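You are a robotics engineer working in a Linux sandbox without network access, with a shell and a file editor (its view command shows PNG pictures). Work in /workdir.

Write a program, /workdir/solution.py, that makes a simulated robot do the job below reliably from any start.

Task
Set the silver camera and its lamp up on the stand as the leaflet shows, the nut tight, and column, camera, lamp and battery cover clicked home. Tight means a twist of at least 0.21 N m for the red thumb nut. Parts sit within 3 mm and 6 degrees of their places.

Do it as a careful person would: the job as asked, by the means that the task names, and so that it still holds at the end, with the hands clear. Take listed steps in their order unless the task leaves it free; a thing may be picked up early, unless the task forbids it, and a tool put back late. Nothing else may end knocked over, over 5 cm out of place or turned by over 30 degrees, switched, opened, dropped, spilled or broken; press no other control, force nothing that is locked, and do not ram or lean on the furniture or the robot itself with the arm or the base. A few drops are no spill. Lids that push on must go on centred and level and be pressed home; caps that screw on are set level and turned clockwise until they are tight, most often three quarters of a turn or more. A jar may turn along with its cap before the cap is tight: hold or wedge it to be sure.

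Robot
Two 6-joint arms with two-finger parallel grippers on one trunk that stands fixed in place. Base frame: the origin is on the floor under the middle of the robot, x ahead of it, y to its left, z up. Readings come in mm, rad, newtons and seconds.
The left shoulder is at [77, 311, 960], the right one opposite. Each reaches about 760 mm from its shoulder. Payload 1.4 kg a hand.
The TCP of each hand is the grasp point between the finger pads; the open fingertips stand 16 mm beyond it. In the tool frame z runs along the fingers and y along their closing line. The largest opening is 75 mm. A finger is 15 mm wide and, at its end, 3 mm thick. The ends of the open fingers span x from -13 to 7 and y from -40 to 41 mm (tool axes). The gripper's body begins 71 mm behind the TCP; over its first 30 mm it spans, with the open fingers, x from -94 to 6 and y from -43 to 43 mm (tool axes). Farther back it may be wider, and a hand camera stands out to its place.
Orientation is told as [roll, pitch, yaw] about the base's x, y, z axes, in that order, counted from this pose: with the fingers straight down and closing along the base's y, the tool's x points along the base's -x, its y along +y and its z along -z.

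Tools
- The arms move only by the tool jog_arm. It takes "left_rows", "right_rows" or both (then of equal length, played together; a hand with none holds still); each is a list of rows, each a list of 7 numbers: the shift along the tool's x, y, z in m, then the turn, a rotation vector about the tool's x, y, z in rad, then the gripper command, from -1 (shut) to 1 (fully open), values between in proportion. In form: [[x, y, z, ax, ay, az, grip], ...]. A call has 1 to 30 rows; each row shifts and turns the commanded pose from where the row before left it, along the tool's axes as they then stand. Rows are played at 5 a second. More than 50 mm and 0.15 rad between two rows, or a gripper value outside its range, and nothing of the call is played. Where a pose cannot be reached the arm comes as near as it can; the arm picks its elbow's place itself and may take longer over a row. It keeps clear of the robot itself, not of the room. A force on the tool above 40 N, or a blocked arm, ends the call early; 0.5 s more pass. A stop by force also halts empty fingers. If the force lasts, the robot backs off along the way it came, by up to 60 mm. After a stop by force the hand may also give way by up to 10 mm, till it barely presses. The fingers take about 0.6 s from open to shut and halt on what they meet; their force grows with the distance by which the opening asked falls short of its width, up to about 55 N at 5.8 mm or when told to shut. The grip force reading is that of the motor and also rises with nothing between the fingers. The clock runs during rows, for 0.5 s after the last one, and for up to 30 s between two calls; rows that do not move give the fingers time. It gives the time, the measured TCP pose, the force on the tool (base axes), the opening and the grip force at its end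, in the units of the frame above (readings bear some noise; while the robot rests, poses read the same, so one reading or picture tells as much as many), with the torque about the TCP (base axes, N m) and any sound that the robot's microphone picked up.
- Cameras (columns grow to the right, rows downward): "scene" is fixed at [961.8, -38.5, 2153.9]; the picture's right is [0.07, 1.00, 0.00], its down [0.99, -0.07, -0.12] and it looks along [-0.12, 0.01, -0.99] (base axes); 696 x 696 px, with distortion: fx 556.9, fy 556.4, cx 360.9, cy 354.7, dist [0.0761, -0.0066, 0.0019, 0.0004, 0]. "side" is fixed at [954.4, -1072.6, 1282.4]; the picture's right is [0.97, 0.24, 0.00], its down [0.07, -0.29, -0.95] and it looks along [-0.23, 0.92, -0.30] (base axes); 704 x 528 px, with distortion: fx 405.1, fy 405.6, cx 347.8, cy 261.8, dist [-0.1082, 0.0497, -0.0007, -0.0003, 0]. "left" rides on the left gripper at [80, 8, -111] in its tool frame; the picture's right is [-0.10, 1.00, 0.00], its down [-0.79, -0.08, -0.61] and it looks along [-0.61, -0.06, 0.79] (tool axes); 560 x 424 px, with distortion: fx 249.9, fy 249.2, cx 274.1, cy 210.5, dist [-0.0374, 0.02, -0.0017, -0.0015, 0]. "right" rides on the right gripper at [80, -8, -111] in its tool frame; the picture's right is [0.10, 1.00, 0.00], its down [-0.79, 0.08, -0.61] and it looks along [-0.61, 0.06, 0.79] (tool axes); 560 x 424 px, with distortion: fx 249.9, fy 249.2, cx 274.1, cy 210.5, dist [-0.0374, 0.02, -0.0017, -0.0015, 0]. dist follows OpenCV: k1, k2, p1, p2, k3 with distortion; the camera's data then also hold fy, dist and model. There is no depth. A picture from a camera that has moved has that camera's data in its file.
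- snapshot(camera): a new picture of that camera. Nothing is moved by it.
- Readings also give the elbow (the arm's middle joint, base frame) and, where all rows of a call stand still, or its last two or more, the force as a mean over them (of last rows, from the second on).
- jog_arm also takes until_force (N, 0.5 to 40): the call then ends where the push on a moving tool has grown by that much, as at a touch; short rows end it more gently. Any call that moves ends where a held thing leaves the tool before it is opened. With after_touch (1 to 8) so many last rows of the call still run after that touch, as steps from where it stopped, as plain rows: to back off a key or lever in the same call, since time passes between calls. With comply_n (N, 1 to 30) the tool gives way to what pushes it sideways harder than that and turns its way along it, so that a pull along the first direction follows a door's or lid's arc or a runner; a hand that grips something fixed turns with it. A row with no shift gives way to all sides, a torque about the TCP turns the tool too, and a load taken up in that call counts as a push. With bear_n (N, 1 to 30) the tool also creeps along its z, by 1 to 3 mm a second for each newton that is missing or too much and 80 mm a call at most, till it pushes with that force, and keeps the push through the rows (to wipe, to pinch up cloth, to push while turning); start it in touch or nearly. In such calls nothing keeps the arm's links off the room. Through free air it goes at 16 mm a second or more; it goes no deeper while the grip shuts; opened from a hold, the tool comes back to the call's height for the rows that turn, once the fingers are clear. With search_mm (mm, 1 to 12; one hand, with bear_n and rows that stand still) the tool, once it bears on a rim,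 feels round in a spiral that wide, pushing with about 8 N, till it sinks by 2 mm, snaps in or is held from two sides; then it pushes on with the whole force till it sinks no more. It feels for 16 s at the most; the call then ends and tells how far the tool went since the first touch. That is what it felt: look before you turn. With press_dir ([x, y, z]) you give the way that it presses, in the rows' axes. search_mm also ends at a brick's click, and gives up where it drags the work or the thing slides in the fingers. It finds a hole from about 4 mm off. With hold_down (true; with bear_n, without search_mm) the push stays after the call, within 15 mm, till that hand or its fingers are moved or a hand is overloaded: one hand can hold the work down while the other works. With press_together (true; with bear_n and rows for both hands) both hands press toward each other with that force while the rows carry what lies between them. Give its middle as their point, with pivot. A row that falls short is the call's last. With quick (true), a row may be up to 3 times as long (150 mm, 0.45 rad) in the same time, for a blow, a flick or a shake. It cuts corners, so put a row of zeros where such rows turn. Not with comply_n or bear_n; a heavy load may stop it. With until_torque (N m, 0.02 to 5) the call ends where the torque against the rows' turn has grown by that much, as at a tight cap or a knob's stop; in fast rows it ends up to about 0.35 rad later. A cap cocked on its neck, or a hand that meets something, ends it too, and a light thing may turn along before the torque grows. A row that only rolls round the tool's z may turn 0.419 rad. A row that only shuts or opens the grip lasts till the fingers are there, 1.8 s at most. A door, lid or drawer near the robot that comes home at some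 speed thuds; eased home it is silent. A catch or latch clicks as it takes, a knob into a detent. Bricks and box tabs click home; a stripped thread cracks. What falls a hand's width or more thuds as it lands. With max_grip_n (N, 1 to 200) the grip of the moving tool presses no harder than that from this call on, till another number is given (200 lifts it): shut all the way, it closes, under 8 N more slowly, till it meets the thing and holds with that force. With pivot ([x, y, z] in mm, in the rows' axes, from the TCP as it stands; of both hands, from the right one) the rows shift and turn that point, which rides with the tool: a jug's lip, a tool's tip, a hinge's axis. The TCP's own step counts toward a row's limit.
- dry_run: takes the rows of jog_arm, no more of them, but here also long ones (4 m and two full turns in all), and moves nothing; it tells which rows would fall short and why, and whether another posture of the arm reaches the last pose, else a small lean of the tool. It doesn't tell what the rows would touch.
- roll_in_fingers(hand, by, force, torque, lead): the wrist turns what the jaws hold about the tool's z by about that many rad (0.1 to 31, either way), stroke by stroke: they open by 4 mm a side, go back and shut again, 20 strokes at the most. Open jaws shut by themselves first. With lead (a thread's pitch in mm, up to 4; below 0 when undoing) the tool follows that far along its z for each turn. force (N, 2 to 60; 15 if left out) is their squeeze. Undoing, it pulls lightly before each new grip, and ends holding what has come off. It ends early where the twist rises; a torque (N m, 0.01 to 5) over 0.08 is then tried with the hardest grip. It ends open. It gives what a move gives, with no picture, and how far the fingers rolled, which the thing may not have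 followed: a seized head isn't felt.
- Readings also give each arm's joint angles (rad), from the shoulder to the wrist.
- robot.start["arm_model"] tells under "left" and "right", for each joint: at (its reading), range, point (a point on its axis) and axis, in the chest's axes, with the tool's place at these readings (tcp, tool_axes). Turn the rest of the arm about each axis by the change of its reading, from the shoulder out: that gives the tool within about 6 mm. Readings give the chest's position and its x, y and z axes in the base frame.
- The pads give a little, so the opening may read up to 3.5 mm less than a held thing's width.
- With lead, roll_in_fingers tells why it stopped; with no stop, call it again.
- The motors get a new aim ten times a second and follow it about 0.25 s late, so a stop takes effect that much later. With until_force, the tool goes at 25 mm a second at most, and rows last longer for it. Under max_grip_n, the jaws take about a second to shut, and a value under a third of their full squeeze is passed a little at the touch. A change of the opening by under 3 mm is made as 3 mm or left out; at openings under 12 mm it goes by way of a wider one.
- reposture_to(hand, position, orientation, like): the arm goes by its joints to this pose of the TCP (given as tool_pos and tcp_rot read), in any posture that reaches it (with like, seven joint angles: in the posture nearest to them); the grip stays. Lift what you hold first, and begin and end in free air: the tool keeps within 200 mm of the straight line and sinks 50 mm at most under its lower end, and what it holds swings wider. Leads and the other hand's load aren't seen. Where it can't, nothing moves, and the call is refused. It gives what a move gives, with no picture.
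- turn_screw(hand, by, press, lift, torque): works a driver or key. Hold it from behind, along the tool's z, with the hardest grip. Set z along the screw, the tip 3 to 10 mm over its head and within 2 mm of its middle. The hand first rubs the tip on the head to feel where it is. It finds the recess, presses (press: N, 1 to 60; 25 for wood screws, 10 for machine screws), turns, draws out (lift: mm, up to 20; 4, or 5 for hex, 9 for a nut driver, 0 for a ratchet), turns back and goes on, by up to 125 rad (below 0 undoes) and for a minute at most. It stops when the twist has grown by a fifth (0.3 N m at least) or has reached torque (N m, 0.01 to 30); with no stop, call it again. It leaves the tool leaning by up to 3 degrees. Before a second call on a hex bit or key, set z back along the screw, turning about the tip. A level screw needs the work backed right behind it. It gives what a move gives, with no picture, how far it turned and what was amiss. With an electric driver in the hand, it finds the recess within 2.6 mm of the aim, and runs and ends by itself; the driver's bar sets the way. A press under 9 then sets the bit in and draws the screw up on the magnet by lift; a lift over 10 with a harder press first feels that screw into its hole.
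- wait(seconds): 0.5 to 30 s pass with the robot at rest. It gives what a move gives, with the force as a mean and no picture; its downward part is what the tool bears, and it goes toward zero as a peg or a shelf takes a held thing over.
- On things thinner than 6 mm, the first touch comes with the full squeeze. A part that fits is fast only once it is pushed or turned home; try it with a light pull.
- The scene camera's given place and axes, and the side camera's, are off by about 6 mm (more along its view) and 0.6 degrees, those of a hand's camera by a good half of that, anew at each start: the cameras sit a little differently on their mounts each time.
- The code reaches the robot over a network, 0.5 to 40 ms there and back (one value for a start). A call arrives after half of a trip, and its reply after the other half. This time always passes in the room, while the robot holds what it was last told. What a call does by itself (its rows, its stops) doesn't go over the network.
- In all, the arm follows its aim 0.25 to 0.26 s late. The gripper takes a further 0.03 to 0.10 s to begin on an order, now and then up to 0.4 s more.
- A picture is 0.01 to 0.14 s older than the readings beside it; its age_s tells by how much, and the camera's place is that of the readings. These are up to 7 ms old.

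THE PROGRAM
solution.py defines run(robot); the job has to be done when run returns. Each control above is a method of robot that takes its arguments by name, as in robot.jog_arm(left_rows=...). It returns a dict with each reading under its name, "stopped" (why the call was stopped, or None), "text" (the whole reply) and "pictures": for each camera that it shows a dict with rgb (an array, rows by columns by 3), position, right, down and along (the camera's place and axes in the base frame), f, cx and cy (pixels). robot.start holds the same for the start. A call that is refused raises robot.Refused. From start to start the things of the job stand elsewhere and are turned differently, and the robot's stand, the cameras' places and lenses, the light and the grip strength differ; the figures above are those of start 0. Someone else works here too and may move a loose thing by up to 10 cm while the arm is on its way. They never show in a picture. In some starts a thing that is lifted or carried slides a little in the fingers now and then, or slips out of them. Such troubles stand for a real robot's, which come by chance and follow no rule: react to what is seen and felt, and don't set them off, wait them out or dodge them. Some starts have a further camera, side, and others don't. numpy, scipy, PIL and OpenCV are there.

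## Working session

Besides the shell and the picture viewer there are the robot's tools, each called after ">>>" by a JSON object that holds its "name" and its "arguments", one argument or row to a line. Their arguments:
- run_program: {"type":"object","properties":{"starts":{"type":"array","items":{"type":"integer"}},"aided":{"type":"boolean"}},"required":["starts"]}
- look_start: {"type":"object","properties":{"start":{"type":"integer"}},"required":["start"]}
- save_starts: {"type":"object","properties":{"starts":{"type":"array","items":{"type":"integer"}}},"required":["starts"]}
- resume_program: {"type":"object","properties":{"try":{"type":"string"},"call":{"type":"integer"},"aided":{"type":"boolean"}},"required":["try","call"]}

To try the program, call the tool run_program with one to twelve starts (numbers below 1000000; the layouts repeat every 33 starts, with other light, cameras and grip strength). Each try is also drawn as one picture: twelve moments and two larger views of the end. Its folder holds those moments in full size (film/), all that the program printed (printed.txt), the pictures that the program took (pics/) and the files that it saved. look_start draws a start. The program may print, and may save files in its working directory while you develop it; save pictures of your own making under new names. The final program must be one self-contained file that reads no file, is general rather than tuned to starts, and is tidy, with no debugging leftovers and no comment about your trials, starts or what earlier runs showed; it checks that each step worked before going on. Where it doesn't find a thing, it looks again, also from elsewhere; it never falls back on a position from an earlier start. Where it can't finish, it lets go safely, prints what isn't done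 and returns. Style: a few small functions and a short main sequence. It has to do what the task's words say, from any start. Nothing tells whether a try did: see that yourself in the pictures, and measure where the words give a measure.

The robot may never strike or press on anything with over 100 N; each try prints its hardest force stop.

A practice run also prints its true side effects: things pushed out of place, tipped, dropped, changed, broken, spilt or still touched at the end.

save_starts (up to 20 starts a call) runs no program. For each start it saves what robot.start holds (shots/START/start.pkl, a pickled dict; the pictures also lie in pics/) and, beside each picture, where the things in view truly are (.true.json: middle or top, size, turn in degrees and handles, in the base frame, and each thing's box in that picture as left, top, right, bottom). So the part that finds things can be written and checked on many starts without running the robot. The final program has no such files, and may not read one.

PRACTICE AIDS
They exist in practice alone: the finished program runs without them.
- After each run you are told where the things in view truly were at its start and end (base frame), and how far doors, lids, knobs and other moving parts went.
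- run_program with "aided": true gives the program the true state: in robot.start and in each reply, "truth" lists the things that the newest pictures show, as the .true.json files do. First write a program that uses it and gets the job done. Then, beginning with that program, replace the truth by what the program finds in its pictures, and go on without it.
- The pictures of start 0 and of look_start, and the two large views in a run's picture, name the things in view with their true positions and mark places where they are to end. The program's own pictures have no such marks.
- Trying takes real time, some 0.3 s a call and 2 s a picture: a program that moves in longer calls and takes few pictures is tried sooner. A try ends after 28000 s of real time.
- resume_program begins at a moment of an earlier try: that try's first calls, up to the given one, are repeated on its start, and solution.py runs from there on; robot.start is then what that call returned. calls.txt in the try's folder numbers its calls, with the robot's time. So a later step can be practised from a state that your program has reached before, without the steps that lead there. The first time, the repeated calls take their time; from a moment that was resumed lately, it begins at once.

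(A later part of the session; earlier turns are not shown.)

```bash
cd /workdir && ls && wc -l src/* && cat ed.py && cat src/i_world.py
```

```text
G1.pkl
G2_1.pkl
G2_2.pkl
__pycache__
ba.py
ba0.pkl
ba1.pkl
ba2_1.pkl
ba2_2.pkl
base.py
build.py
built_v1.py
ck
det.py
dev.py
ed.py
final.py
good_069.py
good_082.py
lg.sh
m.py
mem.txt
mont.py
o1
o2
p1.py
p2.py
p3.py
pics
plot.py
rect.py
runs
shapes0.py
shots
sol.py
solution.py
src
src_069
src_082
st.sh
start0
stub.sh
t.py
t1.py
t10.py
t11.py
t12.py
t13.py
t14.py
t15.py
t16.py
t2.py
t20.py
t21.py
t3.py
t30.py
t31.py
t32.py
t33.py
t34.py
t35.py
t4.py
t5.py
t6.py
t7.py
t8.py
t9.py
tab.py
tr.sh
v
   186 src/a_geom.py
    39 src/b_hand.py
   198 src/c_vision.py
   135 src/d_parts.py
    88 src/e_chain.py
    73 src/f_belief.py
   186 src/g_arm.py
   151 src/h_find.py
     6 src/header.txt
   183 src/i_world.py
   161 src/j_space.py
   100 src/k_grasp.py
   205 src/l_moves.py
   171 src/m_survey.py
   262 src/n_route.py
   333 src/o_fit.py
    49 src/p_main.py
  2526 total
def sub(p,*pairs):
    p='/workdir/src/'+p.removesuffix('.py')+'.py'; s=open(p).read()
    for a,b in zip(pairs[::2],pairs[1::2]):
        assert a in s,(p,a[:60]); s=s.replace(a,b)
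    open(p,'w').write(s)
def cut(p,a,b,new):
    p='/workdir/src/'+p.removesuffix('.py')+'.py'; s=open(p).read(); i=s.index(a); j=s.index(b,i+1) if b else len(s)
    open(p,'w').write(s[:i]+new+s[j:])
# ---------------------------------------------------------------- the bench as the robot knows it

ON_TABLE = spread(1, 1, .1, .05, .05, 1)
IN_PLAY = spread(.1, .1, 0, 0, 0, 1.2)
IN_SLOT = spread(1, 1, .3, 2.5, 2.5, 1)
FIT_FLOOR = spread(.12, .12, .12, .1, .1, .1)
MISSING, ROUGH, SURE = range(3)


class Part(Frame):
    def __init__(self, belief, name):
        super().__init__(belief, None, np.eye(4), np.zeros((6, 6)))
        self.name, self.shape, self.kind = name, SHAPES[name], KINDS[name]
        self.known, self.seat, self.misses = MISSING, None, np.empty((0, 3))

    def centre(self):
        return apply(self.place(), self.shape.middle)

    def root(self):
        return self.parent.root() if isinstance(self.parent, Part) else self

    def missed_from(self, eyes):
        """How often taking the part has failed with the hand's camera at about these places."""
        return np.exp(-(cdist(eyes, self.misses) / 60) ** 2).sum(1)

    def sliding(self, slid):
        """The spread of a held part that may have slid by about so many mm between the pads. A pinched sheet keeps to their plane."""
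        give = (.3 + slid / 5) * (.15 if self.parent.width == PINCH else 1)
        return adjoint(inv(self.T)) @ spread(slid, .3 * give, slid, give, 2.5 * slid, give) @ adjoint(inv(self.T)).T

    def jostle(self, length):
        """Allow that the part, with what it stands on, has been pushed by about so many mm."""
        root = self.root()
        root.loosen(root.sliding(length / 3) if root.parent else lying(root.name, root.shape, root.T, length, length * .8))
        if root.name == 'holder':
            self.loosen(IN_SLOT)

    def lay(self, T, known):
        """Put the part on the table; once found, it may be knocked over. The foot's front is taken to be the side that faces the robot."""
        if self.name == 'foot' and T[0, 1] < 0:
            T = T @ turn(Z, 180)
        self.reset(None, T, lying(self.name, self.shape, T, 3, 2))
        self.known = known
        if known == SURE:
            self.kind = self.kind._replace(rests=KINDS[self.name].rests + AFTER_A_FALL.get(self.name, []))


def coloured(picture, part, T, others):
    """Whether a red or blue part, at the pose T in the camera's frame, has its colour wherever the picture is light enough to tell."""
    tone, points = part.kind.tone, apply(T, core(part.shape))
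    pixels = picture.project(points[View(picture, np.eye(4), []).shows(points, others)])
    pixels = pixels[picture.pick(picture.rgb.max(2), pixels) > 55]
    return tone not in ('red', 'blue') or len(pixels) < 8 or picture.pick(picture.tone(tone), pixels).mean() > .12


class Bench:
    def __init__(self, robot):
        self.robot, self.belief, self.scenery, self.spots = robot, Belief(), [], []
        trunk = Frame(self.belief, None, np.eye(4), spread(8, 8, .1, .01, .01, .6))
        self.arms = self.left, self.right = [Arm(robot, trunk, side) for side in ('left', 'right')]
        self.left.other, self.right.other = self.right, self.left
        self.kit = {key: Part(self.belief, key.rstrip('2')) for key in (
            'foot holder bracket lamp camera cover nut battery battery2 column filter diffuser').split()}
        self.foot = self.kit['foot']
        self.scene = Frame(self.belief, None, Picture(robot.start['pictures']['scene']).told, spread(6, 6, 6, .3, .3, .5))
        for name, T in IN_HOLDER.items():
            self.kit[name].reset(self.kit['holder'], T, IN_SLOT)
            self.kit[name].known = SURE
        for arm in self.arms:
            self.fit_mount(arm, Picture(robot.start['pictures'][arm.side]))

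    def known(self, least):
        return [p for p in self.kit.values() if min(p.known, p.root().known) >= least]

    @property
    def parts(self):
        return self.known(ROUGH)

    def touched(self):
        """Allow that the stand has shifted a little on the table, and that the bracket has turned in its play."""
        self.foot.loosen(ON_TABLE)
        if self.kit['bracket'].parent is self.foot:
            self.kit['bracket'].loosen(IN_PLAY)

    def whole(self, part):
        """The shape of a part with all that rides on it."""
        shape = Shape()
        for p in sorted(self.kit.values(), key=lambda p: p is not part):
            if p.rides_on(part):
                shape.add(p.shape, inv(part.place()) @ p.place())
        return shape.done()

    def around(self, *but):
        """What may hide something, but for these parts and what rides on them."""
        return [(shape, T, 1) for shape, T in self.scenery] + [
            (p.shape, p.place(), 1) for p in self.parts if not any(p.rides_on(b) for b in but)]

    def fit_mount(self, arm, picture):
        """Find how the hand camera sits, from the outline of the fingers."""
        fingers = Shape()
        for shape, T in gripper(np.eye(4), arm.opening)[:2]:
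            fingers.add(shape, T)
        fingers.done().solids = []
        prior, _, cov = self.belief.relative(arm.camera, arm)
        fit = locate(picture, fingers, prior, cov)
        if fit and fit.quality > .2:
            self.belief.measure(arm.camera, arm, fit.T, fit.info, fit.pull, FIT_FLOOR)

    def hands(self, own=None, *holders):
        """The hands and arms as things that hide others. Best known are a camera's own hand and the one that holds the part."""
        pieces = [(shape, T, 1.5 if arm in (own, *holders) else 6) for arm in self.arms for shape, T in gripper(arm.place(), arm.opening)]
        return pieces + [(shape, T, 0) for arm in self.arms if arm is not own for shape, T in body(arm)[3:]]

    def occluders(self, camera, but):
        things = [(p.shape, p.place(), -.1 if p.parent in but or any(b.parent is p for b in but) else 1) for p in self.parts if p not in but]
        view = inv(camera.place())
        return [(shape, view @ T, margin) for shape, T, margin in self.hands(camera.parent, *[b.parent for b in but]) + things + self.around(*self.parts)]

    def snapshot(self, name):
        return Picture(self.robot.snapshot(camera=name)['pictures'][name])

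    def fit_part(self, picture, camera, part):
        """Fit a part and tell whether it is there. One picture tells little of its distance; a held part may have slid.

        A pinched sheet shows edge-on to its own hand's camera, which so tells nothing of how it lies in its plane.
        """
        prior, _, cov = self.belief.relative(camera, part)
        others, ray = self.occluders(camera, [part]), np.r_[part.shape.middle - inv(prior)[:3, 3], 0, 0, 0]
        along = np.outer(unit(ray), unit(ray))
        held = isinstance(part.parent, Arm)
        edge_on = held and part.parent.camera is camera and part.parent.width == PINCH
        fit = locate(picture, part.shape, prior, cov + 2 * FIT_FLOOR, others)
        for slid in (4, 10) if fit and held and not edge_on else ():
            across = np.linalg.inv(np.linalg.inv(cov + part.sliding(slid)) + along * 25 / slid ** 2)
            wider = fit.merit < .6 - slid / 40 and locate(picture, part.shape, prior, across, others)
            if wider and wider.amount > 25 and wider.quality > max(fit.merit + .15, .33) and coloured(picture, part, wider.T, others):
                log('   SLID', part.name, slid, '%.2f -> %.2f' % (fit.quality, wider.quality), sc(inv(prior) @ wider.T))
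                part.loosen(part.sliding(slid))
                fit = wider
        good = (bool(fit) and fit.quality > .28 + .02 * max(20 - fit.amount, 0) and fit.amount > 10 and fit.surprise < 6
                and (held or fit.quality > .5 or coloured(picture, part, fit.T, others)))
        if fit and fit.amount and (not good or fit.surprise > 2 or part.parent): log('   fit', part.name, good, 'q %.2f n %d s %.1f' % (fit.quality, fit.amount, fit.surprise), twist_of(inv(prior) @ fit.T) / [1, 1, 1, DEG, DEG, DEG])
        if good:
            unseen = along * (ray @ ray) * (.2 / part.shape.radius) ** 2 + edge_on * spread(20, 0, 20, 0, 20, 0)
            self.belief.measure(camera, part, fit.T, fit.info, fit.pull, FIT_FLOOR + unseen)
        return good

    def extents(self, picture, camera, parts):
        """How much of each part's outline a picture should show, the largest first."""
        sizes = {p: Outline(picture, p.shape, inv(camera.place()) @ p.place(), self.occluders(camera, [p])).weight.sum() for p in parts}
        return {p: sizes[p] for p in sorted(parts, key=sizes.get, reverse=True) if sizes[p] > 10}

    def fit_group(self, picture, camera, least=ROUGH):
        """Find the camera's rough place from all standing parts at once."""
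        sizes = self.extents(picture, camera, [p for p in self.known(least) if not p.root().parent])
        if sum(sizes.values()) < 80:
            return False
        anchor, group = next(iter(sizes)), Shape()
        for p in sizes:
            group.add(p.shape, inv(anchor.place()) @ p.place())
        prior, _, cov = self.belief.relative(camera, anchor)
        fit = locate(picture, group.done(), prior, cov, self.occluders(camera, list(sizes)))
        if fit: log('   group', anchor.name, 'q %.2f n %d s %.1f' % (fit.quality, fit.amount, fit.surprise), twist_of(inv(prior) @ fit.T) / [1, 1, 1, DEG, DEG, DEG])
        if not fit or fit.quality < .2:
            return False
        self.belief.measure(camera, anchor, fit.T, fit.info, fit.pull, spread(1.5, 1.5, 1.5, .5, .5, .5))
        return True

    def look(self, arm, group=False):
        """Take a picture and fit the parts in it. It returns the view, and doubts what should show but does not."""
        picture = self.snapshot(arm.side)
        placed = group and self.fit_group(picture, arm.camera)
        sizes = self.extents(picture, arm.camera, self.known(SURE))
        seen = [p for p in sizes if self.fit_part(picture, arm.camera, p)]
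        for root in {p.root() for p in sizes if not p.root().parent}:
            expected, found = (sum(sizes[p] for p in some if p.root() is root) for some in (sizes, seen))
            if expected > 70 and found < .3 * expected:
                log('   DOUBT', root.name)
                root.known = ROUGH
        debug_picture(self, picture, arm.camera)
        view = View(picture, arm.camera.place(), self.hands(arm))
        view.seen, view.placed = seen, placed or bool(seen)
        return view
```

```bash
cd /workdir && cat src/o_fit.py
```

```text
# ---------------------------------------------------------------- putting parts in their places

WATCHES = np.array([turn(Z, azimuth) @ turn(Y, -tilt) @ FINGERS_DOWN @ turn(Z, roll) @ pose([-80, 0, 111] - away * unit([-low, aside, 1]))
                    for azimuth, tilt, roll, low, aside, away in RANDOM.uniform([-150, 15, -70, .2, -.6, 150], [150, 90, 70, .45, .6, 330], (6000, 6))])


class Seat:
    """Where a part belongs on its base, and three heights over it: clear of everything, first touch, and for letting go."""

    def __init__(self, part, base, place, clear, depth, drops=(0,), snaps=False, guided=True):
        self.part, self.base, self.T, self.snaps, self.guided = part, base, pose(place), snaps, guided
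        self.clear, self.depth, self.drops = clear, depth, drops
        self.entered = self.clicked = False
        self.tries, part.seat = 0, self

    def final(self):
        """Where the part will be once its base is in place too."""
        return (self.base.seat.final() if self.base.seat else self.base.place()) @ self.T

    def place(self, height=0):
        return self.base.place() @ self.T @ shift(z=height)

    def error(self):
        """The part's offset from home (mm and rad), in the seat's axes."""
        return twist_of(inv(self.place()) @ self.part.place())

    def height(self):
        return self.error()[2]

    def astray(self):
        return np.hypot(*self.error()[:2])

    def home(self):
        return self.clicked if self.snaps else self.astray() < 3.5 and self.height() < 3 and abs(self.error()[3:5]).max() < 5 * DEG


def watch(bench, arm, seat, drop=0):
    """Bring a free hand to where its camera sees the seat from another side, clear of all that the other hand will do there."""
    worker, hover = arm.other, seat.place(seat.depth + 3)
    tools = [worker.place()]
    if worker.held is seat.part:
        tools = [T @ inv(seat.part.T) for T in (hover, seat.place(seat.clear))] + [back(45)(seat.place(drop) @ inv(seat.part.T))]
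    target, busy = hover[:3, 3], [arm_obstacles(worker, worker.solve(T)[0], eased(worker.width)) for T in tools]
    q, slack = arm.solve(pose(target) @ WATCHES)
    ok = slack > .12
    ok[ok] = clearance(arm_clouds(arm, q[ok], arm.opening), obstacles(bench) + sum(busy, []), 39, 38) > 38
    if ok.any():
        eyes = (pose(target) @ WATCHES[ok] @ arm.camera.T)[:, :3, 3]
        stand = [p for p in bench.parts if p.root() is bench.foot and p is not seat.part]
        near = np.concatenate([apply(p.place(), PART_CLOUDS[p.name].points) for p in stand])
        near = near[np.argsort(np.linalg.norm(near - target, axis=1))[:180:12]]
        seen = (share_seen(apply(hover, core(seat.part.shape)), eyes, busy[0] + [(p.shape, p.place()) for p in stand])
                * share_seen(near, eyes, busy[0] + [(seat.part.shape, hover)]))
        rays, own_ray = unit(eyes - target), unit(apply(tools[0], worker.camera.T[:3, 3]) - target)
        across = np.linalg.norm(np.cross(rays, own_ray), axis=1)
        gain = (seen + .05) * (across + .3) / np.linalg.norm(eyes - target, axis=1) * RANDOM.uniform(.8, 1, len(eyes))
        if seat.part.name == 'bracket':
            gain *= rays[:, 2].clip(.1, .4)
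        if seat.part.name in SHEETS:
            gain *= np.maximum(abs(rays @ hover[:3, 1]), abs(own_ray @ hover[:3, 1])).clip(.1, .5)
        log('  watch', ok.sum(), 'seen %.2f across %.2f' % (seen[gain.argmax()], across[gain.argmax()]), eyes[gain.argmax()] - target)
        with contextlib.suppress(Trouble):
            go(bench, arm, q[ok][gain.argmax()], sum(busy, []), alone=True)


def eyes_on(arm):
    """The working hand and, if it is watching, the other."""
    return [eye for eye in (arm.other, arm) if not eye.parked]


def line_up(bench, arm, seat, height, look):
    """Bring the held part to a height over its seat, and tell whether it got there."""
    part = seat.part
    arm.line(seat.place(height) @ inv(part.T), step=6)
    arm.settle(seat.place(height), part.T, tries=4)
    if look:
        part.loosen(part.sliding(.5))
        must_see(bench, seat.base, *eyes_on(arm))
        require(seat.astray() < 8 and abs(seat.error()[3:]).max() < 10 * DEG, 'the %s has slid in the fingers' % part.name)
        arm.settle(seat.place(height), part.T)
    log('  lined', height, sc(inv(seat.place()) @ part.place()), np.sqrt(bench.belief.relative(seat.base, part)[2].diagonal()[:3]))
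    return seat.astray() < 3 and abs(seat.height() - height) < 4


def guide_in(bench, arm, seat, doubt):
    """Lower the held part onto its seat, at first without pushing, then nudge it toward the middle; tell whether it sank in."""
    part, mouth, aside = seat.part, seat.depth, np.r_[RANDOM.uniform(-doubt, doubt, 2), 0]
    for height in np.linspace(seat.height(), mouth + 3, int(abs(seat.height() - mouth - 3) / 15) + 2)[1:]:
        if not any(line_up(bench, arm, seat, height, height < mouth + 4) for _ in range(2)):
            return False
    arm.settle(seat.place(mouth + 2) @ pose(aside), part.T, tolerance=(.5, .5, 1.2, 1.2, 1.2, 1))
    for height in np.arange(mouth - 1, max(mouth - 12, -2), -2.5):
        arm.bear(seat.place(height) @ pose(aside), part.T, 0 * Z)
        log('  lower', sc(inv(seat.place()) @ part.place()), arm.wrench[:3])
        if seat.height() > height + 3:
            break
    for k, side_force in enumerate((0, 1.5, 2, 0, 2, 2.5)):
        if seat.height() < mouth - 3 or seat.astray() > 4:
            break
        if k == 3:
            bench.touched()
            must_see(bench, seat.base, *eyes_on(arm))
        error = seat.error()
        push = unit(aside - error[:3] * [1, 1, 0]) * side_force - 4 * Z
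        arm.bear(seat.place(error[2] - 2) @ shift(*error[:2] * (k == 0)), part.T, seat.place()[:3, :3] @ push, rows=2)
        log('  feel', k, sc(inv(seat.place()) @ part.place()), arm.wrench[:3])
    return seat.height() < mouth - 3 and seat.astray() < 4


def slide_down(arm, seat, height):
    """Let the part run down its guide under a light push, as far as it will; tell whether it kept to the guide."""
    for force in (3, 3, 3, 3, 3, 4, 5, 6, 7):
        left = seat.height() - height
        log('  slide', sc(inv(seat.place()) @ seat.part.place()), arm.wrench[:3])
        if left < 1.5 or seat.astray() > 7:
            break
        arm.bear(seat.place(height + max(left - 10, 0)), seat.part.T, -Z * force * (left < 30 or force > 3), rows=3)
    return seat.astray() < (7 if seat.guided else 2.2)


def press(arm, at, forces):
    """Push down with each force in turn, easing off in between, until something clicks."""
    for force in forces:
        rest, effort = arm.q + arm.neutral(), arm.effort(-Z * force, at)
        effort += np.clip(effort, -arm.lag, arm.lag)
        if arm.clicked or arm.command(rest + np.outer([.2, .4, .6, .8, 1, 1, .8, .6, .4, .2, .05], effort))['stopped']:
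            break
        log('  press', force, arm.wrench[:3], sc(inv(arm.held.seat.place()) @ arm.held.place()) if arm.held else '')
    return arm.clicked


def check_seated(bench, arm, seat):
    """See how the part sits on its base. Unless it has clicked or is all but hidden in its bore, it has to show."""
    part, left = seat.part, max(seat.height(), 6)
    bench.touched()
    for height, doubt in ((0, 2), (left, left / 2))[:2 - seat.clicked]:
        part.reset(seat.base, seat.T @ shift(z=height), spread(.8, .8, doubt, 1, 1, 2) * (1 if seat.guided else 3))
        part.known = SURE
        seen = [part in bench.look(eye).seen for eye in eyes_on(arm)]
        log('  seated', part.name, seen, sc(inv(seat.place()) @ part.place()))
        if any(seen):
            return
    part.reset(seat.base, seat.T, spread(.4, .4, 2, 1, 1, 1))
    if not seat.clicked and part.name != 'battery':
        part.lay(part.place(), MISSING)
        raise Trouble('the %s is not seen in its place' % part.name)


def look_at_seat(bench, seat):
    """Check once more, from a new side, that a part is in its seat."""
    arm = bench.arms[RANDOM.integers(2)]
    park(bench, arm.other)
    watch(bench, arm, seat)
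    check_seated(bench, arm, seat)


def insert(bench, arm, seat, drop):
    """Try a few times to get the held part all the way in; tell whether it is in its guide at least."""
    forces = (18, 23, 27, 31) if seat.snaps and arm.width != LENS else ()
    inside = arm.clicked = False
    for attempt in range(4):
        inside = guide_in(bench, arm, seat, .55 * attempt) and slide_down(arm, seat, drop + 3 * seat.snaps)
        if arm.clicked or inside and (not forces or press(arm, seat.part.T, forces[:2 + attempt])):
            return True
        bench.touched()
        stalled = seat.height() > seat.depth + 5
        if attempt < 3 and stalled or attempt == 1 and not inside:
            arm.line(seat.place(seat.clear) @ inv(seat.part.T), step=6)
            watch(bench, arm.other, seat, drop)
            seat.part.jostle(9 if stalled else 2)
            must_see(bench, seat.base, *eyes_on(arm))
    return inside


def put_in(bench, arm, seat):
    """Carry the held part to its seat, guide it in and let go."""
    part = seat.part
    cost, which, drop = (a[0] for a in placing(bench, arm, seat, inv(part.T)[None], np.array([arm.width]), True))
    require(np.isfinite(cost), 'the %s is held awkwardly' % part.name)
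    seat.T, seat.entered = seat.T @ which, False
    park(bench, arm.other)
    go(bench, arm, arm.solve(seat.place(seat.clear) @ inv(part.T))[0])
    check_held(bench, arm)
    watch(bench, arm.other, seat, drop)
    try:
        must_see(bench, seat.base, *eyes_on(arm))
        line_up(bench, arm, seat, seat.clear, False)
        require(seat.astray() < 8 and insert(bench, arm, seat, drop) and filled(arm), 'the %s does not go in' % part.name)
    except Trouble:
        arm.failures += 1
        if arm.held:
            arm.line(up(max(seat.clear - seat.height(), 0))(arm.place()), step=6)
        raise
    seat.entered, seat.clicked = True, seat.snaps and arm.clicked
    let_go(arm, seat.base)
    check_seated(bench, arm, seat)


def tamp(bench, seat):
    """Press on top of a part that sits in its seat but is not home, with the tips of the shut fingers."""
    part, tip = seat.part, shift(z=16)
    top = part.shape.corners[abs(part.shape.corners[:, 0]) < 30, 2].max(initial=part.shape.solids[0][1][:, 2].max())
    tools = pose(apply(part.place(), Z * (top + 7))) @ POKES
    costs = [ease_of(arm, tools, np.zeros(len(tools)), [back(0), back(45)], obstacles(bench)) + tools[:, 2, 2] for arm in bench.arms]
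    require(np.isfinite(costs).any(), 'no way to press on the %s' % part.name)
    side, best = np.unravel_index(np.argmin(costs), np.shape(costs))
    arm, hold = bench.arms[side], inv(part.place()) @ tools[best]
    park(bench, arm.other)
    approach(bench, arm, part, hold, 0)
    spot = arm.place() @ tip
    for depth in np.arange(4, 11 + seat.height(), 4):
        arm.bear(shift(z=-depth) @ spot, tip, 0 * Z)
    arm.clicked = False
    seat.clicked = press(arm, tip, (18, 23, 27, 31, 34) if seat.snaps else (6,)) and seat.snaps
    arm.line(shift(z=8) @ arm.place() @ shift(z=-40), step=8, hold=2)
    check_seated(bench, arm, seat)


def install(bench, seat):
    """Do one step of the leaflet, or what is left of it. A part that will not go home is pressed on and set in afresh by turns.

    For a new hold it is laid down, but a sheet changes hands instead.
    """
    part, seat.tries = seat.part, seat.tries + 1
    require(bench.foot.known == SURE, 'the foot is not found')
    if seat.entered and part.known == MISSING:
        look_at_seat(bench, seat)
    require(part.known == SURE, 'the %s is not found' % part.name)
    may_poke = seat.guided or seat.tries > 4
    if part.parent is not seat.base or not seat.home() and (seat.tries % 2 == 0 or not may_poke):
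        try:
            put_in(bench, fetch(bench, seat), seat)
        except Trouble:
            if seat.tries % 2 == 0 and part.name not in SHEETS and isinstance(part.parent, Arm) and filled(part.parent):
                put_down(bench, part.parent)
            raise
    if not seat.home() and may_poke:
        tamp(bench, seat)
    require(seat.home(), 'the %s is not home' % part.name)
    part.reset(seat.base, seat.T @ shift(z=np.clip(seat.height(), -5, 0) if part.name == 'nut' else 0), spread(.2, .2, .2, .2, .2, .5))


# ---------------------------------------------------------------- the thumb nut

def nut_hold(azimuth, tilt):
    return shift(z=13) @ turn(Z, azimuth) @ turn(Y, -tilt) @ FINGERS_DOWN @ FINGERTIP


def plan_strokes(bench, nut):
    """The arm and the holds, 20 degrees apart and clockwise, that give the longest free stroke."""
    options = []
    for arm, tilt in itertools.product(bench.arms, (30, 38, 45, 52, 60)):
        holds = np.array([inv(pose(R=nut.place()[:3, :3])) @ nut_hold(a, tilt) for a in range(180, -180, -5)])
        costs = ease_of(arm, nut.place() @ holds, np.full(len(holds), 46), [back(0), back(45), up(9.1 - nut.T[2, 3])], obstacles(bench, nut))
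        for free, run in itertools.groupby(range(len(holds)), lambda i: costs[i] < np.inf):
            run = list(run)
            margin = max(len(run) - 25, 4) // 2
            options.append((free * min(len(run), 29) - abs(tilt - 42) / 10, arm, holds[run[margin:-margin][:25:4]]))
    _, arm, holds = max(options, key=lambda option: option[0])
    require(len(holds) > 1, 'no room to turn the nut')
    return arm, holds


def twist_by(arm, nut, hold, degrees, push=0):
    """Turn the hand about the nut's axis, from the hold on; return the torque that is then felt."""
    steps = np.linspace(0, degrees, int(abs(degrees) / 7) + 2)[1:]
    arm.follow(arm.solve(np.array([nut.place() @ turn(Z, a) @ hold for a in steps]))[0], push=-Z * push)
    return arm.wrench[5]


def tight(felt):
    return np.mean(felt[-2:]) > .33 or np.mean(felt[-5:]) > .28


def fasten(bench, seat):
    """Put the nut on, unless it is seen to be on already, and tighten it."""
    if not (seat.entered and seat.part.parent is seat.base and seat.home()):
        install(bench, seat)
    try:
        screw_tight(bench, seat.part)
    except Trouble:
        look_at_seat(bench, seat)
        raise


def screw_tight(bench, nut):
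    """Run the nut down stroke by stroke, and in small steps once the twist grows, until it is tight."""
    arm, holds = plan_strokes(bench, nut)
    park(bench, arm.other)
    approach(bench, arm, nut, holds[0], wide(30))
    idle = [[twist_by(arm, nut, hold, -20)] for hold in holds[:-1]]
    log('  air', np.ravel(idle) / 10)
    turned, felt = 20 * len(idle), [0] * 5
    for stroke in range(240 // len(holds)):
        twist_by(arm, nut, turn(Z, -turned) @ holds[0], turned)
        arm.resync()
        bench.touched()
        must_see(bench, nut, arm)
        arm.settle(nut.place() @ holds[0], tolerance=(1.5, 1, 1.5, 2.5, 2.5, 2.5), tries=5)
        require(abs(inv(nut.place() @ holds[0]) @ arm.place())[:3, 3].max() < 6, 'the fingers do not get round the nut')
        close_on(arm, nut, 30, 30)
        turned = 0; first = len(felt)
        while turned < 20 * len(idle) and not tight(felt):
            readings, fine = idle[turned // 20], max(felt[-3:]) > .11
            step = 5 if fine else 20 - turned % 20
            torque = twist_by(arm, nut, turn(Z, -turned) @ holds[0], -step, 4 if fine else 1)
            turned += step
            felt.append(torque - np.median(readings))
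            if felt[-1] < .11 and not fine:
                readings.append(torque)
        log('  stroke', stroke, np.array(felt[first:]) / 10, arm.squeeze, sc(inv(nut.place() @ turn(Z, -turned) @ holds[0]) @ arm.place())[:3])
        arm.command([arm.q + arm.neutral()])
        nut.T = nut.T @ shift(z=-min(turned / 360, nut.T[2, 3] - 9.1))
        if tight(felt):
            break
        arm.set_grip(42)
    withdraw(arm)
    require(tight(felt), 'the nut does not get tight')


def seats_of(parts):
    """The leaflet's steps, in their order."""
    foot, bracket, lamp = parts['foot'], parts['bracket'], parts['lamp']
    return [Seat(parts['column'], foot, (0, 0, 12.3), 54, 32.7, snaps=True),
            Seat(bracket, foot, (0, 0, 122.5), 39, 7),
            Seat(parts['nut'], bracket, (0, 0, 14.5), 27, 5.3),
            Seat(lamp, bracket, (60, 0, 9.1), 32, 7.9, snaps=True),
            Seat(parts['battery'], lamp, (15, 0, 27.5), 64, 42.5, (3, 8, 14)),
            Seat(parts['battery2'], lamp, (-15, 0, 27.5), 64, 42.5, (3, 8, 14)),
            Seat(parts['cover'], lamp, (0, 0, 70), 28, 8, snaps=True, guided=False),
            Seat(parts['filter'], lamp, (0, -20, 4.3), 95, 57.7, (0, 6, 14)),
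            Seat(parts['diffuser'], lamp, (0, -28, 4.3), 99, 57.7, (0, 6, 14)),
            Seat(parts['camera'], bracket, (-68, 0, 9.1), 33, 7.9, snaps=True)]
```

```bash
cd /workdir && cat src/n_route.py && sed -n 1,60p src/j_space.py
```

```text
# ---------------------------------------------------------------- from where a part lies to its seat, by one hand or both

MEETINGS = np.array([pose(p, R) for p, R in zip(RANDOM.uniform([330, -90, 990], [450, 90, 1110], (6000, 3)),
                                               Rotation.random(6000, random_state=0).as_matrix())])
POKES = np.array([turn(Z, azimuth) @ turn(Y, -tilt) @ FINGERS_DOWN @ shift(z=-16) for azimuth in range(-180, 180, 15) for tilt in (0, 20, 40, 55)])


def share_seen(points, eyes, others):
    """For each eye, the share of the points that nothing hides from it."""
    seen = np.ones((len(points), len(eyes)), bool)
    for (row, point), (shape, T) in itertools.product(zip(seen, points), others):
        row[row] = ~shape.hides(apply(inv(T), point), apply(inv(T), eyes[row]), 0)
    return seen.mean(0)


def picking(arm, part, place, T, width, others):
    """For each hold, the cost of picking a part up with it; the hand's camera should see the part on the way."""
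    costs = ease_of(arm, place @ T, wide(width), [back(0), back(45), up(35)], others)
    ok = np.isfinite(costs)
    if ok.any():
        eyes = (place @ T[ok] @ shift(z=-45) @ arm.camera.T)[:, :3, 3]
        costs[ok] += 2 * (1 - share_seen(apply(place, core(part.shape)[::3]), eyes, others)) ** 2 + part.missed_from(eyes)
    return costs


def ways_to_take(bench, part, place, others):
    """The holds with which a part at this place can be picked up, the best first."""
    grasps, turns, ways = GRASPS(part.name, False), turns_of(part.name), []
    T, width, own = (turns[:, None] @ grasps.T).reshape(-1, 4, 4), np.tile(grasps.width, len(turns)), np.tile(grasps.cost, len(turns))
    for arm in bench.arms:
        costs = picking(arm, part, place, T, width, others) + own
        ways += [(costs[i], Hold(arm, T[i], width[i])) for i in np.flatnonzero(costs < np.inf)]
    return [hold for _, hold in sorted(ways, key=first_item)]


def ways_askew(bench, part, place, others):
    """The holds, each with a skew, with which the shutting fingers would turn a part at this place square to them, the best first."""
    grasps, ways = GRASPS(part.name, False), []
    for skew in (-32, -24, -16, -8, 8, 16, 24, 32):
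        tools, width = askew(place @ grasps.T, skew), grasps.width + abs(skew) / 2
        ok = abs(tools[:, 2, 1]) < .1
        for short in (0, 15, 35):
            ok[ok] = clearance(hand_clouds('left', back(short)(tools[ok]), wide(width[ok])), [(part.shape, place)], 4) > 2
        ok[ok] = clearance([(PART_CLOUDS[part.name], tools[ok] @ np.linalg.inv(grasps.T[ok]))], others[1:]) > 3
        for arm in bench.arms if ok.any() else ():
            costs = picking(arm, part, place, inv(place) @ tools[ok], width[ok], others) + grasps.cost[ok] + abs(skew) / 30
            ways += [(cost, Hold(arm, T, w), skew) for cost, T, w in zip(costs, grasps.T[ok], grasps.width[ok]) if cost < np.inf]
    return [way[1:] for way in sorted(ways, key=first_item)]


def placing(bench, arm, seat, T, width, held=False):
    """For each hold: the cost of seating the part with it, the turn to give the part, and the height to let go at. A hold already taken may be tight."""
    turns, costs = turns_of(seat.part.name), []
    poses = (seat.place() @ turns[:, None] @ T).reshape(-1, 4, 4)
    for height in seat.drops:
        moves = [up(height + (2 if held else -1.5 * seat.snaps)), lambda P: up(height)(back(40)(P)), up(seat.clear)]
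        costs.append(ease_of(arm, poses, np.tile(eased(width), len(turns)), moves, obstacles(bench, seat.part), 0 if held else 2.4) + .03 * height)
    costs = np.reshape(costs, (-1, len(T)))
    height, which = np.divmod(costs.argmin(0), len(turns))
    return costs.min(0), turns[which], np.array(seat.drops)[height]


def beside(giver, T, width):
    """The cost of each of the other hand's holds while the giver still holds on."""
    side, gaps = giver.arm.other.side, np.full(len(T), 12.)
    for mine, theirs, opening, other_opening in ((0, 0, eased(giver.width), wide(width)), (0, 22, giver.width, wide(width)),
                                                 (20, 0, eased(giver.width), width), (0, 45, giver.width, wide(width))):
        ok = gaps > 4
        hand = hand_obstacles(giver.arm.side, giver.T @ shift(z=-mine), opening)
        gaps[ok] = np.minimum(gaps[ok], clearance(hand_clouds(side, T[ok] @ shift(z=-theirs), other_opening[ok]), hand, 12, 4))
    return np.where(gaps > 4, .08 * (12 - gaps), np.inf)


def meeting(bench, part, giver, taker):
    """A pose of the part in free air at which both hands can hold it, or None."""
    solved = [hold.arm.solve(MEETINGS @ hold.T @ shift(z=-away)) for hold in (giver, taker) for away in (0, 45)]
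    slack = np.min([slack for _, slack in solved], 0)
    for i in [i for i in np.argsort(-slack)[:25] if slack[i] > .15]:
        mine, theirs = (np.array([q[i] for q, _ in pair]) for pair in (solved[:2], solved[2:]))
        links = arm_obstacles(giver.arm, mine[0], giver.width)[-3:]
        if (clearance(arm_clouds(giver.arm, mine, 75), obstacles(bench, part)).min() > 25
                and clearance(arm_clouds(taker.arm, theirs, 75), obstacles(bench, part) + links).min() > 25):
            return MEETINGS[i]
    return None


def likeliest(costs, count):
    """The indices of some of the cheapest options, shuffled a little so that they differ."""
    return [i for i in np.argsort(costs + RANDOM.uniform(0, .25, len(costs)))[:count] if np.isfinite(costs[i])]


def plan_route(bench, seat):
    """The holds, one after the other, by which a part gets to its seat (it may be in a hand already), or None."""
    name = seat.part.name
    return route_by(bench, seat, GRASPS(name, False)) or name in LAST_RESORT and route_by(bench, seat, GRASPS(name, True))


def route_by(bench, seat, grasps):
    part = seat.part
    turns = turns_of(part.name)
    T, width, own = (turns[:, None] @ grasps.T).reshape(-1, 4, 4), np.tile(grasps.width, len(turns)), np.tile(grasps.cost, len(turns))
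    ends = {arm: np.tile(placing(bench, arm, seat, grasps.T, grasps.width)[0], len(turns)) for arm in bench.arms}

    def onward(giver, hand_overs):
        costs = own + (ends[giver.arm.other] if hand_overs == 1 else 0)
        some = np.array(likeliest(costs, 500), int)
        costs = costs[some] + beside(giver, T[some], width[some])
        for k in likeliest(costs, 12):
            taker = Hold(giver.arm.other, T[some[k]], width[some[k]])
            place = meeting(bench, part, giver, taker)
            rest = None if place is None else onward(taker, 1) if hand_overs > 1 else (0, [])
            if rest:
                return costs[k] + rest[0] + .7, [taker._replace(meeting=place)] + rest[1]
        return None

    routes, firsts = [], []
    for arm in bench.arms:
        if arm.held is part:
            hold = Hold(arm, inv(part.T), arm.width)
            firsts.append((0, hold))
            routes.append((placing(bench, arm, seat, hold.T[None], np.array([hold.width]), True)[0][0] + 3 * arm.failures, [hold]))
        elif arm.other.held is not part:
            costs = picking(arm, part, part.place(), T, width, obstacles(bench, part)) + own
            firsts += [(costs[i], Hold(arm, T[i], width[i])) for i in likeliest(costs, 14)]
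            routes += [(costs[i] + ends[arm][i], [Hold(arm, T[i], width[i])]) for i in [np.argmin(costs + ends[arm])]]
    routes = [route for route in routes if np.isfinite(route[0])]
    for hand_overs in (1, 2):
        if not any(cost < 6 * hand_overs for cost, _ in routes):
            found = ((cost, hold, onward(hold, hand_overs)) for cost, hold in sorted(firsts, key=first_item))
            routes += itertools.islice(((cost + rest[0], [hold] + rest[1]) for cost, hold, rest in found if rest), 5)
    cost, route = min(routes, key=first_item, default=(0, []))
    log('ROUTE', part.name, '%.2f' % cost, *[x for h in route for x in (h.arm.side, h.width, (h.T @ inv(FINGERTIP))[:3, 3], h.T[:3, 2])])
    return route


def pushed(part, point, way):
    """Where a part on the table will be when a point of it has been pushed along the way."""
    T, corners = part.place(), apply(part.place(), part.shape.corners)
    sole = corners[corners[:, 2] < corners[:, 2].min() + 1]
    middle, grip = sole.mean(0), .6 * sole[:, :2].var(0).sum()
    for _ in range(8):
        lever = (point - middle)[:2]
        step = pose(point + way / 8) @ pose(R=rotation(Z * (lever[0] * way[1] - lever[1] * way[0]) / 8 / (grip + lever @ lever))) @ pose(-point)
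        T, middle, point = step @ T, apply(step, middle), point + way / 8
    return T


def pushes(part):
    """Points low on the sides of a part, or on the raised edge of one that leans, each with the way to push there."""
    corners = apply(part.place(), part.shape.solids[0][1])
    low, high = corners.min(0), corners.max(0)
    first, sides, offsets = (0, 8, [0]) if part.name in ROUND else (heading(part.place()[:3, 0]), 4, [0, -.7, .7])
    for k, offset in itertools.product(range(sides), offsets):
        ahead, across, _ = turn(Z, first + 360 * k / sides)[:3, :3].T
        depth, lateral = corners @ ahead, corners @ across
        height = max(min(max(low[2], TABLE) + 6, high[2]), corners[depth < depth.min() + 3, 2].min() - 3)
        point = ahead * depth.min() + across * (lateral.mean() + offset * np.ptp(lateral) / 2) + Z * height
        yield from ((point, ahead * length) for length in (25, 42))


def plan_push(bench, part):
    """The arm, the pose of its shut fingers and the push after which the part can best be taken, and the part's new pose."""
    start, options = part.place(), []
    others, nearest = obstacles(bench, part), min(part.centre()[0], bench.foot.centre()[0] - 130)
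    for point, way in pushes(part):
        ends = np.array([pushed(part, point, way * share) for share in (.5, 1)])
        tipping = point[2] > TABLE + 11
        room = min(clearance([(PART_CLOUDS[part.name], ends)], others[1:]).min(), clearance([(PART_CLOUDS[part.name], ends[1:])], bench.scenery)[0] - 12)
        if room < 3 or apply(ends[1], part.shape.middle)[0] < nearest - 30 * tipping:
            continue
        tools = pose(point - 14 * unit(way)) @ POKES
        tools = tools[clearance(hand_clouds('left', pose(5 * unit(way)) @ tools, 0), [(part.shape, start)]) > 0]
        moves = [back(0), back(45), lambda P: pose(way + 7 * unit(way)) @ P]
        cost, arm, tool = min(((costs.min(), arm, tools[costs.argmin()]) for arm in bench.arms if len(tools)
                               for costs in [ease_of(arm, tools, np.zeros(len(tools)), moves, others)]), key=first_item, default=(np.inf,) * 3)
        if cost < np.inf:
            ways = len(ways_to_take(bench, part, ends[1], others)) + len(ways_askew(bench, part, ends[1], others)) / 4
            gain = np.log(ways + .1) + 3 * tipping + RANDOM.uniform(0, 1)
            options.append((cost - gain, arm, tool, way + 7 * unit(way), ends[1]))
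    log('PUSH', part.name, [('%.1f' % o[0], o[3].round().tolist()) for o in sorted(options, key=first_item)][:3])
    return min(options, key=first_item, default=(None,) * 5)[1:]


def nudge(bench, part):
    """Push a part that no hand can take along the table, to where one can; tell whether there was a way to."""
    arm, tool, way, end = plan_push(bench, part)
    if arm is None:
        return False
    park(bench, arm.other)
    approach(bench, arm, part, inv(part.place()) @ tool, 0)
    arm.line(pose(way) @ arm.place(), step=4)
    part.lay(end, ROUGH)
    arm.line(pose(-way / 5) @ arm.place() @ shift(z=-40), step=8)
    return True


def take_askew(bench, part):
    """Pick up a part whose sides no hand can face squarely; tell whether there was a way to."""
    ways = ways_askew(bench, part, part.place(), obstacles(bench, part)) if len(part.misses) < 2 else []
    log('ASKEW', part.name, len(ways), *[x for hold, skew in ways[:1] for x in (hold.arm.side, hold.width, skew, (hold.T @ inv(FINGERTIP))[:3, 3])])
    if ways:
        pick_up(bench, part, *ways[0])
    return bool(ways)


def move_aside(bench, part, taken):
    """Move a loose part to a spot that stays free; tell whether that could be done."""
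    for hold in ways_to_take(bench, part, part.place(), obstacles(bench, part))[:24:8]:
        spot = free_spot(bench, part, hold, taken)
        if spot is not None:
            pick_up(bench, part, hold)
            put_down(bench, hold.arm, spot)
            survey(bench)
            return True
    return False


def ways_after(bench, part, seats, *gone):
    """The ways to take a part once these seats are filled and these other parts are gone."""
    built = [(seat.part.shape, seat.final()) for seat in seats]
    return ways_to_take(bench, part, part.place(), obstacles(bench, part, *gone, *[seat.part for seat in seats]) + built)


def neighbours(bench, part):
    """A loose part and the loose parts nearest to it."""
    distances = {p: np.linalg.norm(p.centre() - part.centre()) for p in bench.parts if p.seat and not p.parent}
    return [p for p in sorted(distances, key=distances.get)[:3] if distances[p] < 200]


def unblock(bench, part, seats=()):
    """Move aside a part that cannot be fetched once these seats are filled, or a neighbour that is in the way."""
    taken = [(p.shape, p.seat.final()) for p in bench.kit.values() if p.seat] + [(part.shape, part.place())]
    return any(move_aside(bench, p, taken) for p in neighbours(bench, part) if p is part or ways_after(bench, part, seats, p))


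def hand_over(bench, taker):
    giver = taker.arm.other
    part = giver.held
    go(bench, giver, giver.solve(taker.meeting @ inv(part.T))[0])
    check_held(bench, giver)
    grip(bench, taker.arm, part, taker.T, taker.width)
    giver.held = None
    withdraw(giver)
    check_held(bench, taker.arm)
    park(bench, giver)


def fetch(bench, seat):
    """Get the part into a hand that can seat it, and return that arm."""
    part, route = seat.part, plan_route(bench, seat)
    if not route:
        if isinstance(part.parent, Arm):
            put_down(bench, part.parent)
        elif not (part.parent or unblock(bench, part) or take_askew(bench, part) or nudge(bench, part)):
            for p in neighbours(bench, part):
                p.known = ROUGH
        raise Trouble('the %s cannot be brought to its place as it lay' % part.name)
    if not route[0].arm.held:
        pick_up(bench, part, route[0])
    for hold in route[1:]:
        hand_over(bench, hold)
    return route[-1].arm
# ---------------------------------------------------------------- clearances and free paths

def surface(solids, spacing):
    """Points spread over the faces of convex solids."""
    points = []
    for _, corners in solids:
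        for triangle in corners[ConvexHull(corners).simplices]:
            n = int(np.linalg.norm(triangle - np.roll(triangle, 1, 0), axis=1).max() / spacing * 1.5) + 1
            points.append(np.array([(i, j, n - i - j) for i in range(n + 1) for j in range(n + 1 - i)]) / n @ triangle)
    points = np.concatenate([corners for _, corners in solids] + points)
    return points[np.unique((points / spacing).round(), axis=0, return_index=True)[1]]


class Cloud:
    """Balls that move together."""

    def __init__(self, points, sizes):
        self.points = np.array(points, float)
        self.sizes = sizes + np.zeros(len(self.points))
        self.middle = (self.points.min(0) + self.points.max(0)) / 2
        self.radius = (np.linalg.norm(self.points - self.middle, axis=1) + self.sizes).max()

    def gap(self, points):
        return (cdist(points, self.points) - self.sizes).min(1)

    def hides(self, eye, points, grow):
        rays = points - eye
        along = np.clip(rays @ (self.points - eye).T / (rays * rays).sum(1)[:, None], 0, 1)
        return (((eye + along[..., None] * rays[:, None] - self.points) ** 2).sum(2) < (self.sizes + grow) ** 2).any(1)


def finger_clouds(side):
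    tip, root = surface(FINGERS[side].solids[:2], 3.5), surface(FINGERS[side].solids[2:5], 8)
    return [Cloud(tip, 0), Cloud(root, np.clip(-.1 * (root[:, 2] + 15), 0, 4))]


def camera_cloud(mount):
    box = apply(mount, [0, 0, -14])
    return Cloud(np.linspace(box, [-10, 0, -135], 7), [27] + [13] * 6)


def link_clouds(chain):
    p = chain.points
    return {1: Cloud(np.linspace(p[1], p[2], 8), 52), 2: Cloud(np.linspace(p[2], p[3], 8), np.linspace(66, 48, 8)),
            3: Cloud([p[3], chain.wrist, p[4], p[4] + 22 * unit(p[4] - chain.wrist)], [48, 42, 44, 40])}


FINGER_CLOUDS = {side: finger_clouds(side) for side in FINGERS}
PALM_CLOUD = Cloud(surface(PALM.solids, 14), 5)
CAMERA_CLOUDS = {side: camera_cloud(mount) for side, mount in MOUNT.items()}
PART_CLOUDS = {name: Cloud(surface(shape.solids, 5), 0) for name, shape in SHAPES.items() if name not in BYSTANDERS}


def block(*limits):
    shape = Shape()
    shape.solid(box_corners(*limits))
    return shape.done(), np.eye(4)


FURNITURE = [block(100, 2000, -1500, 1500, 0, TABLE - 1.5), block(-200, 135, -400, 400, 850, 925), block(-200, 70, -70, 70, 0, 1600)]
```

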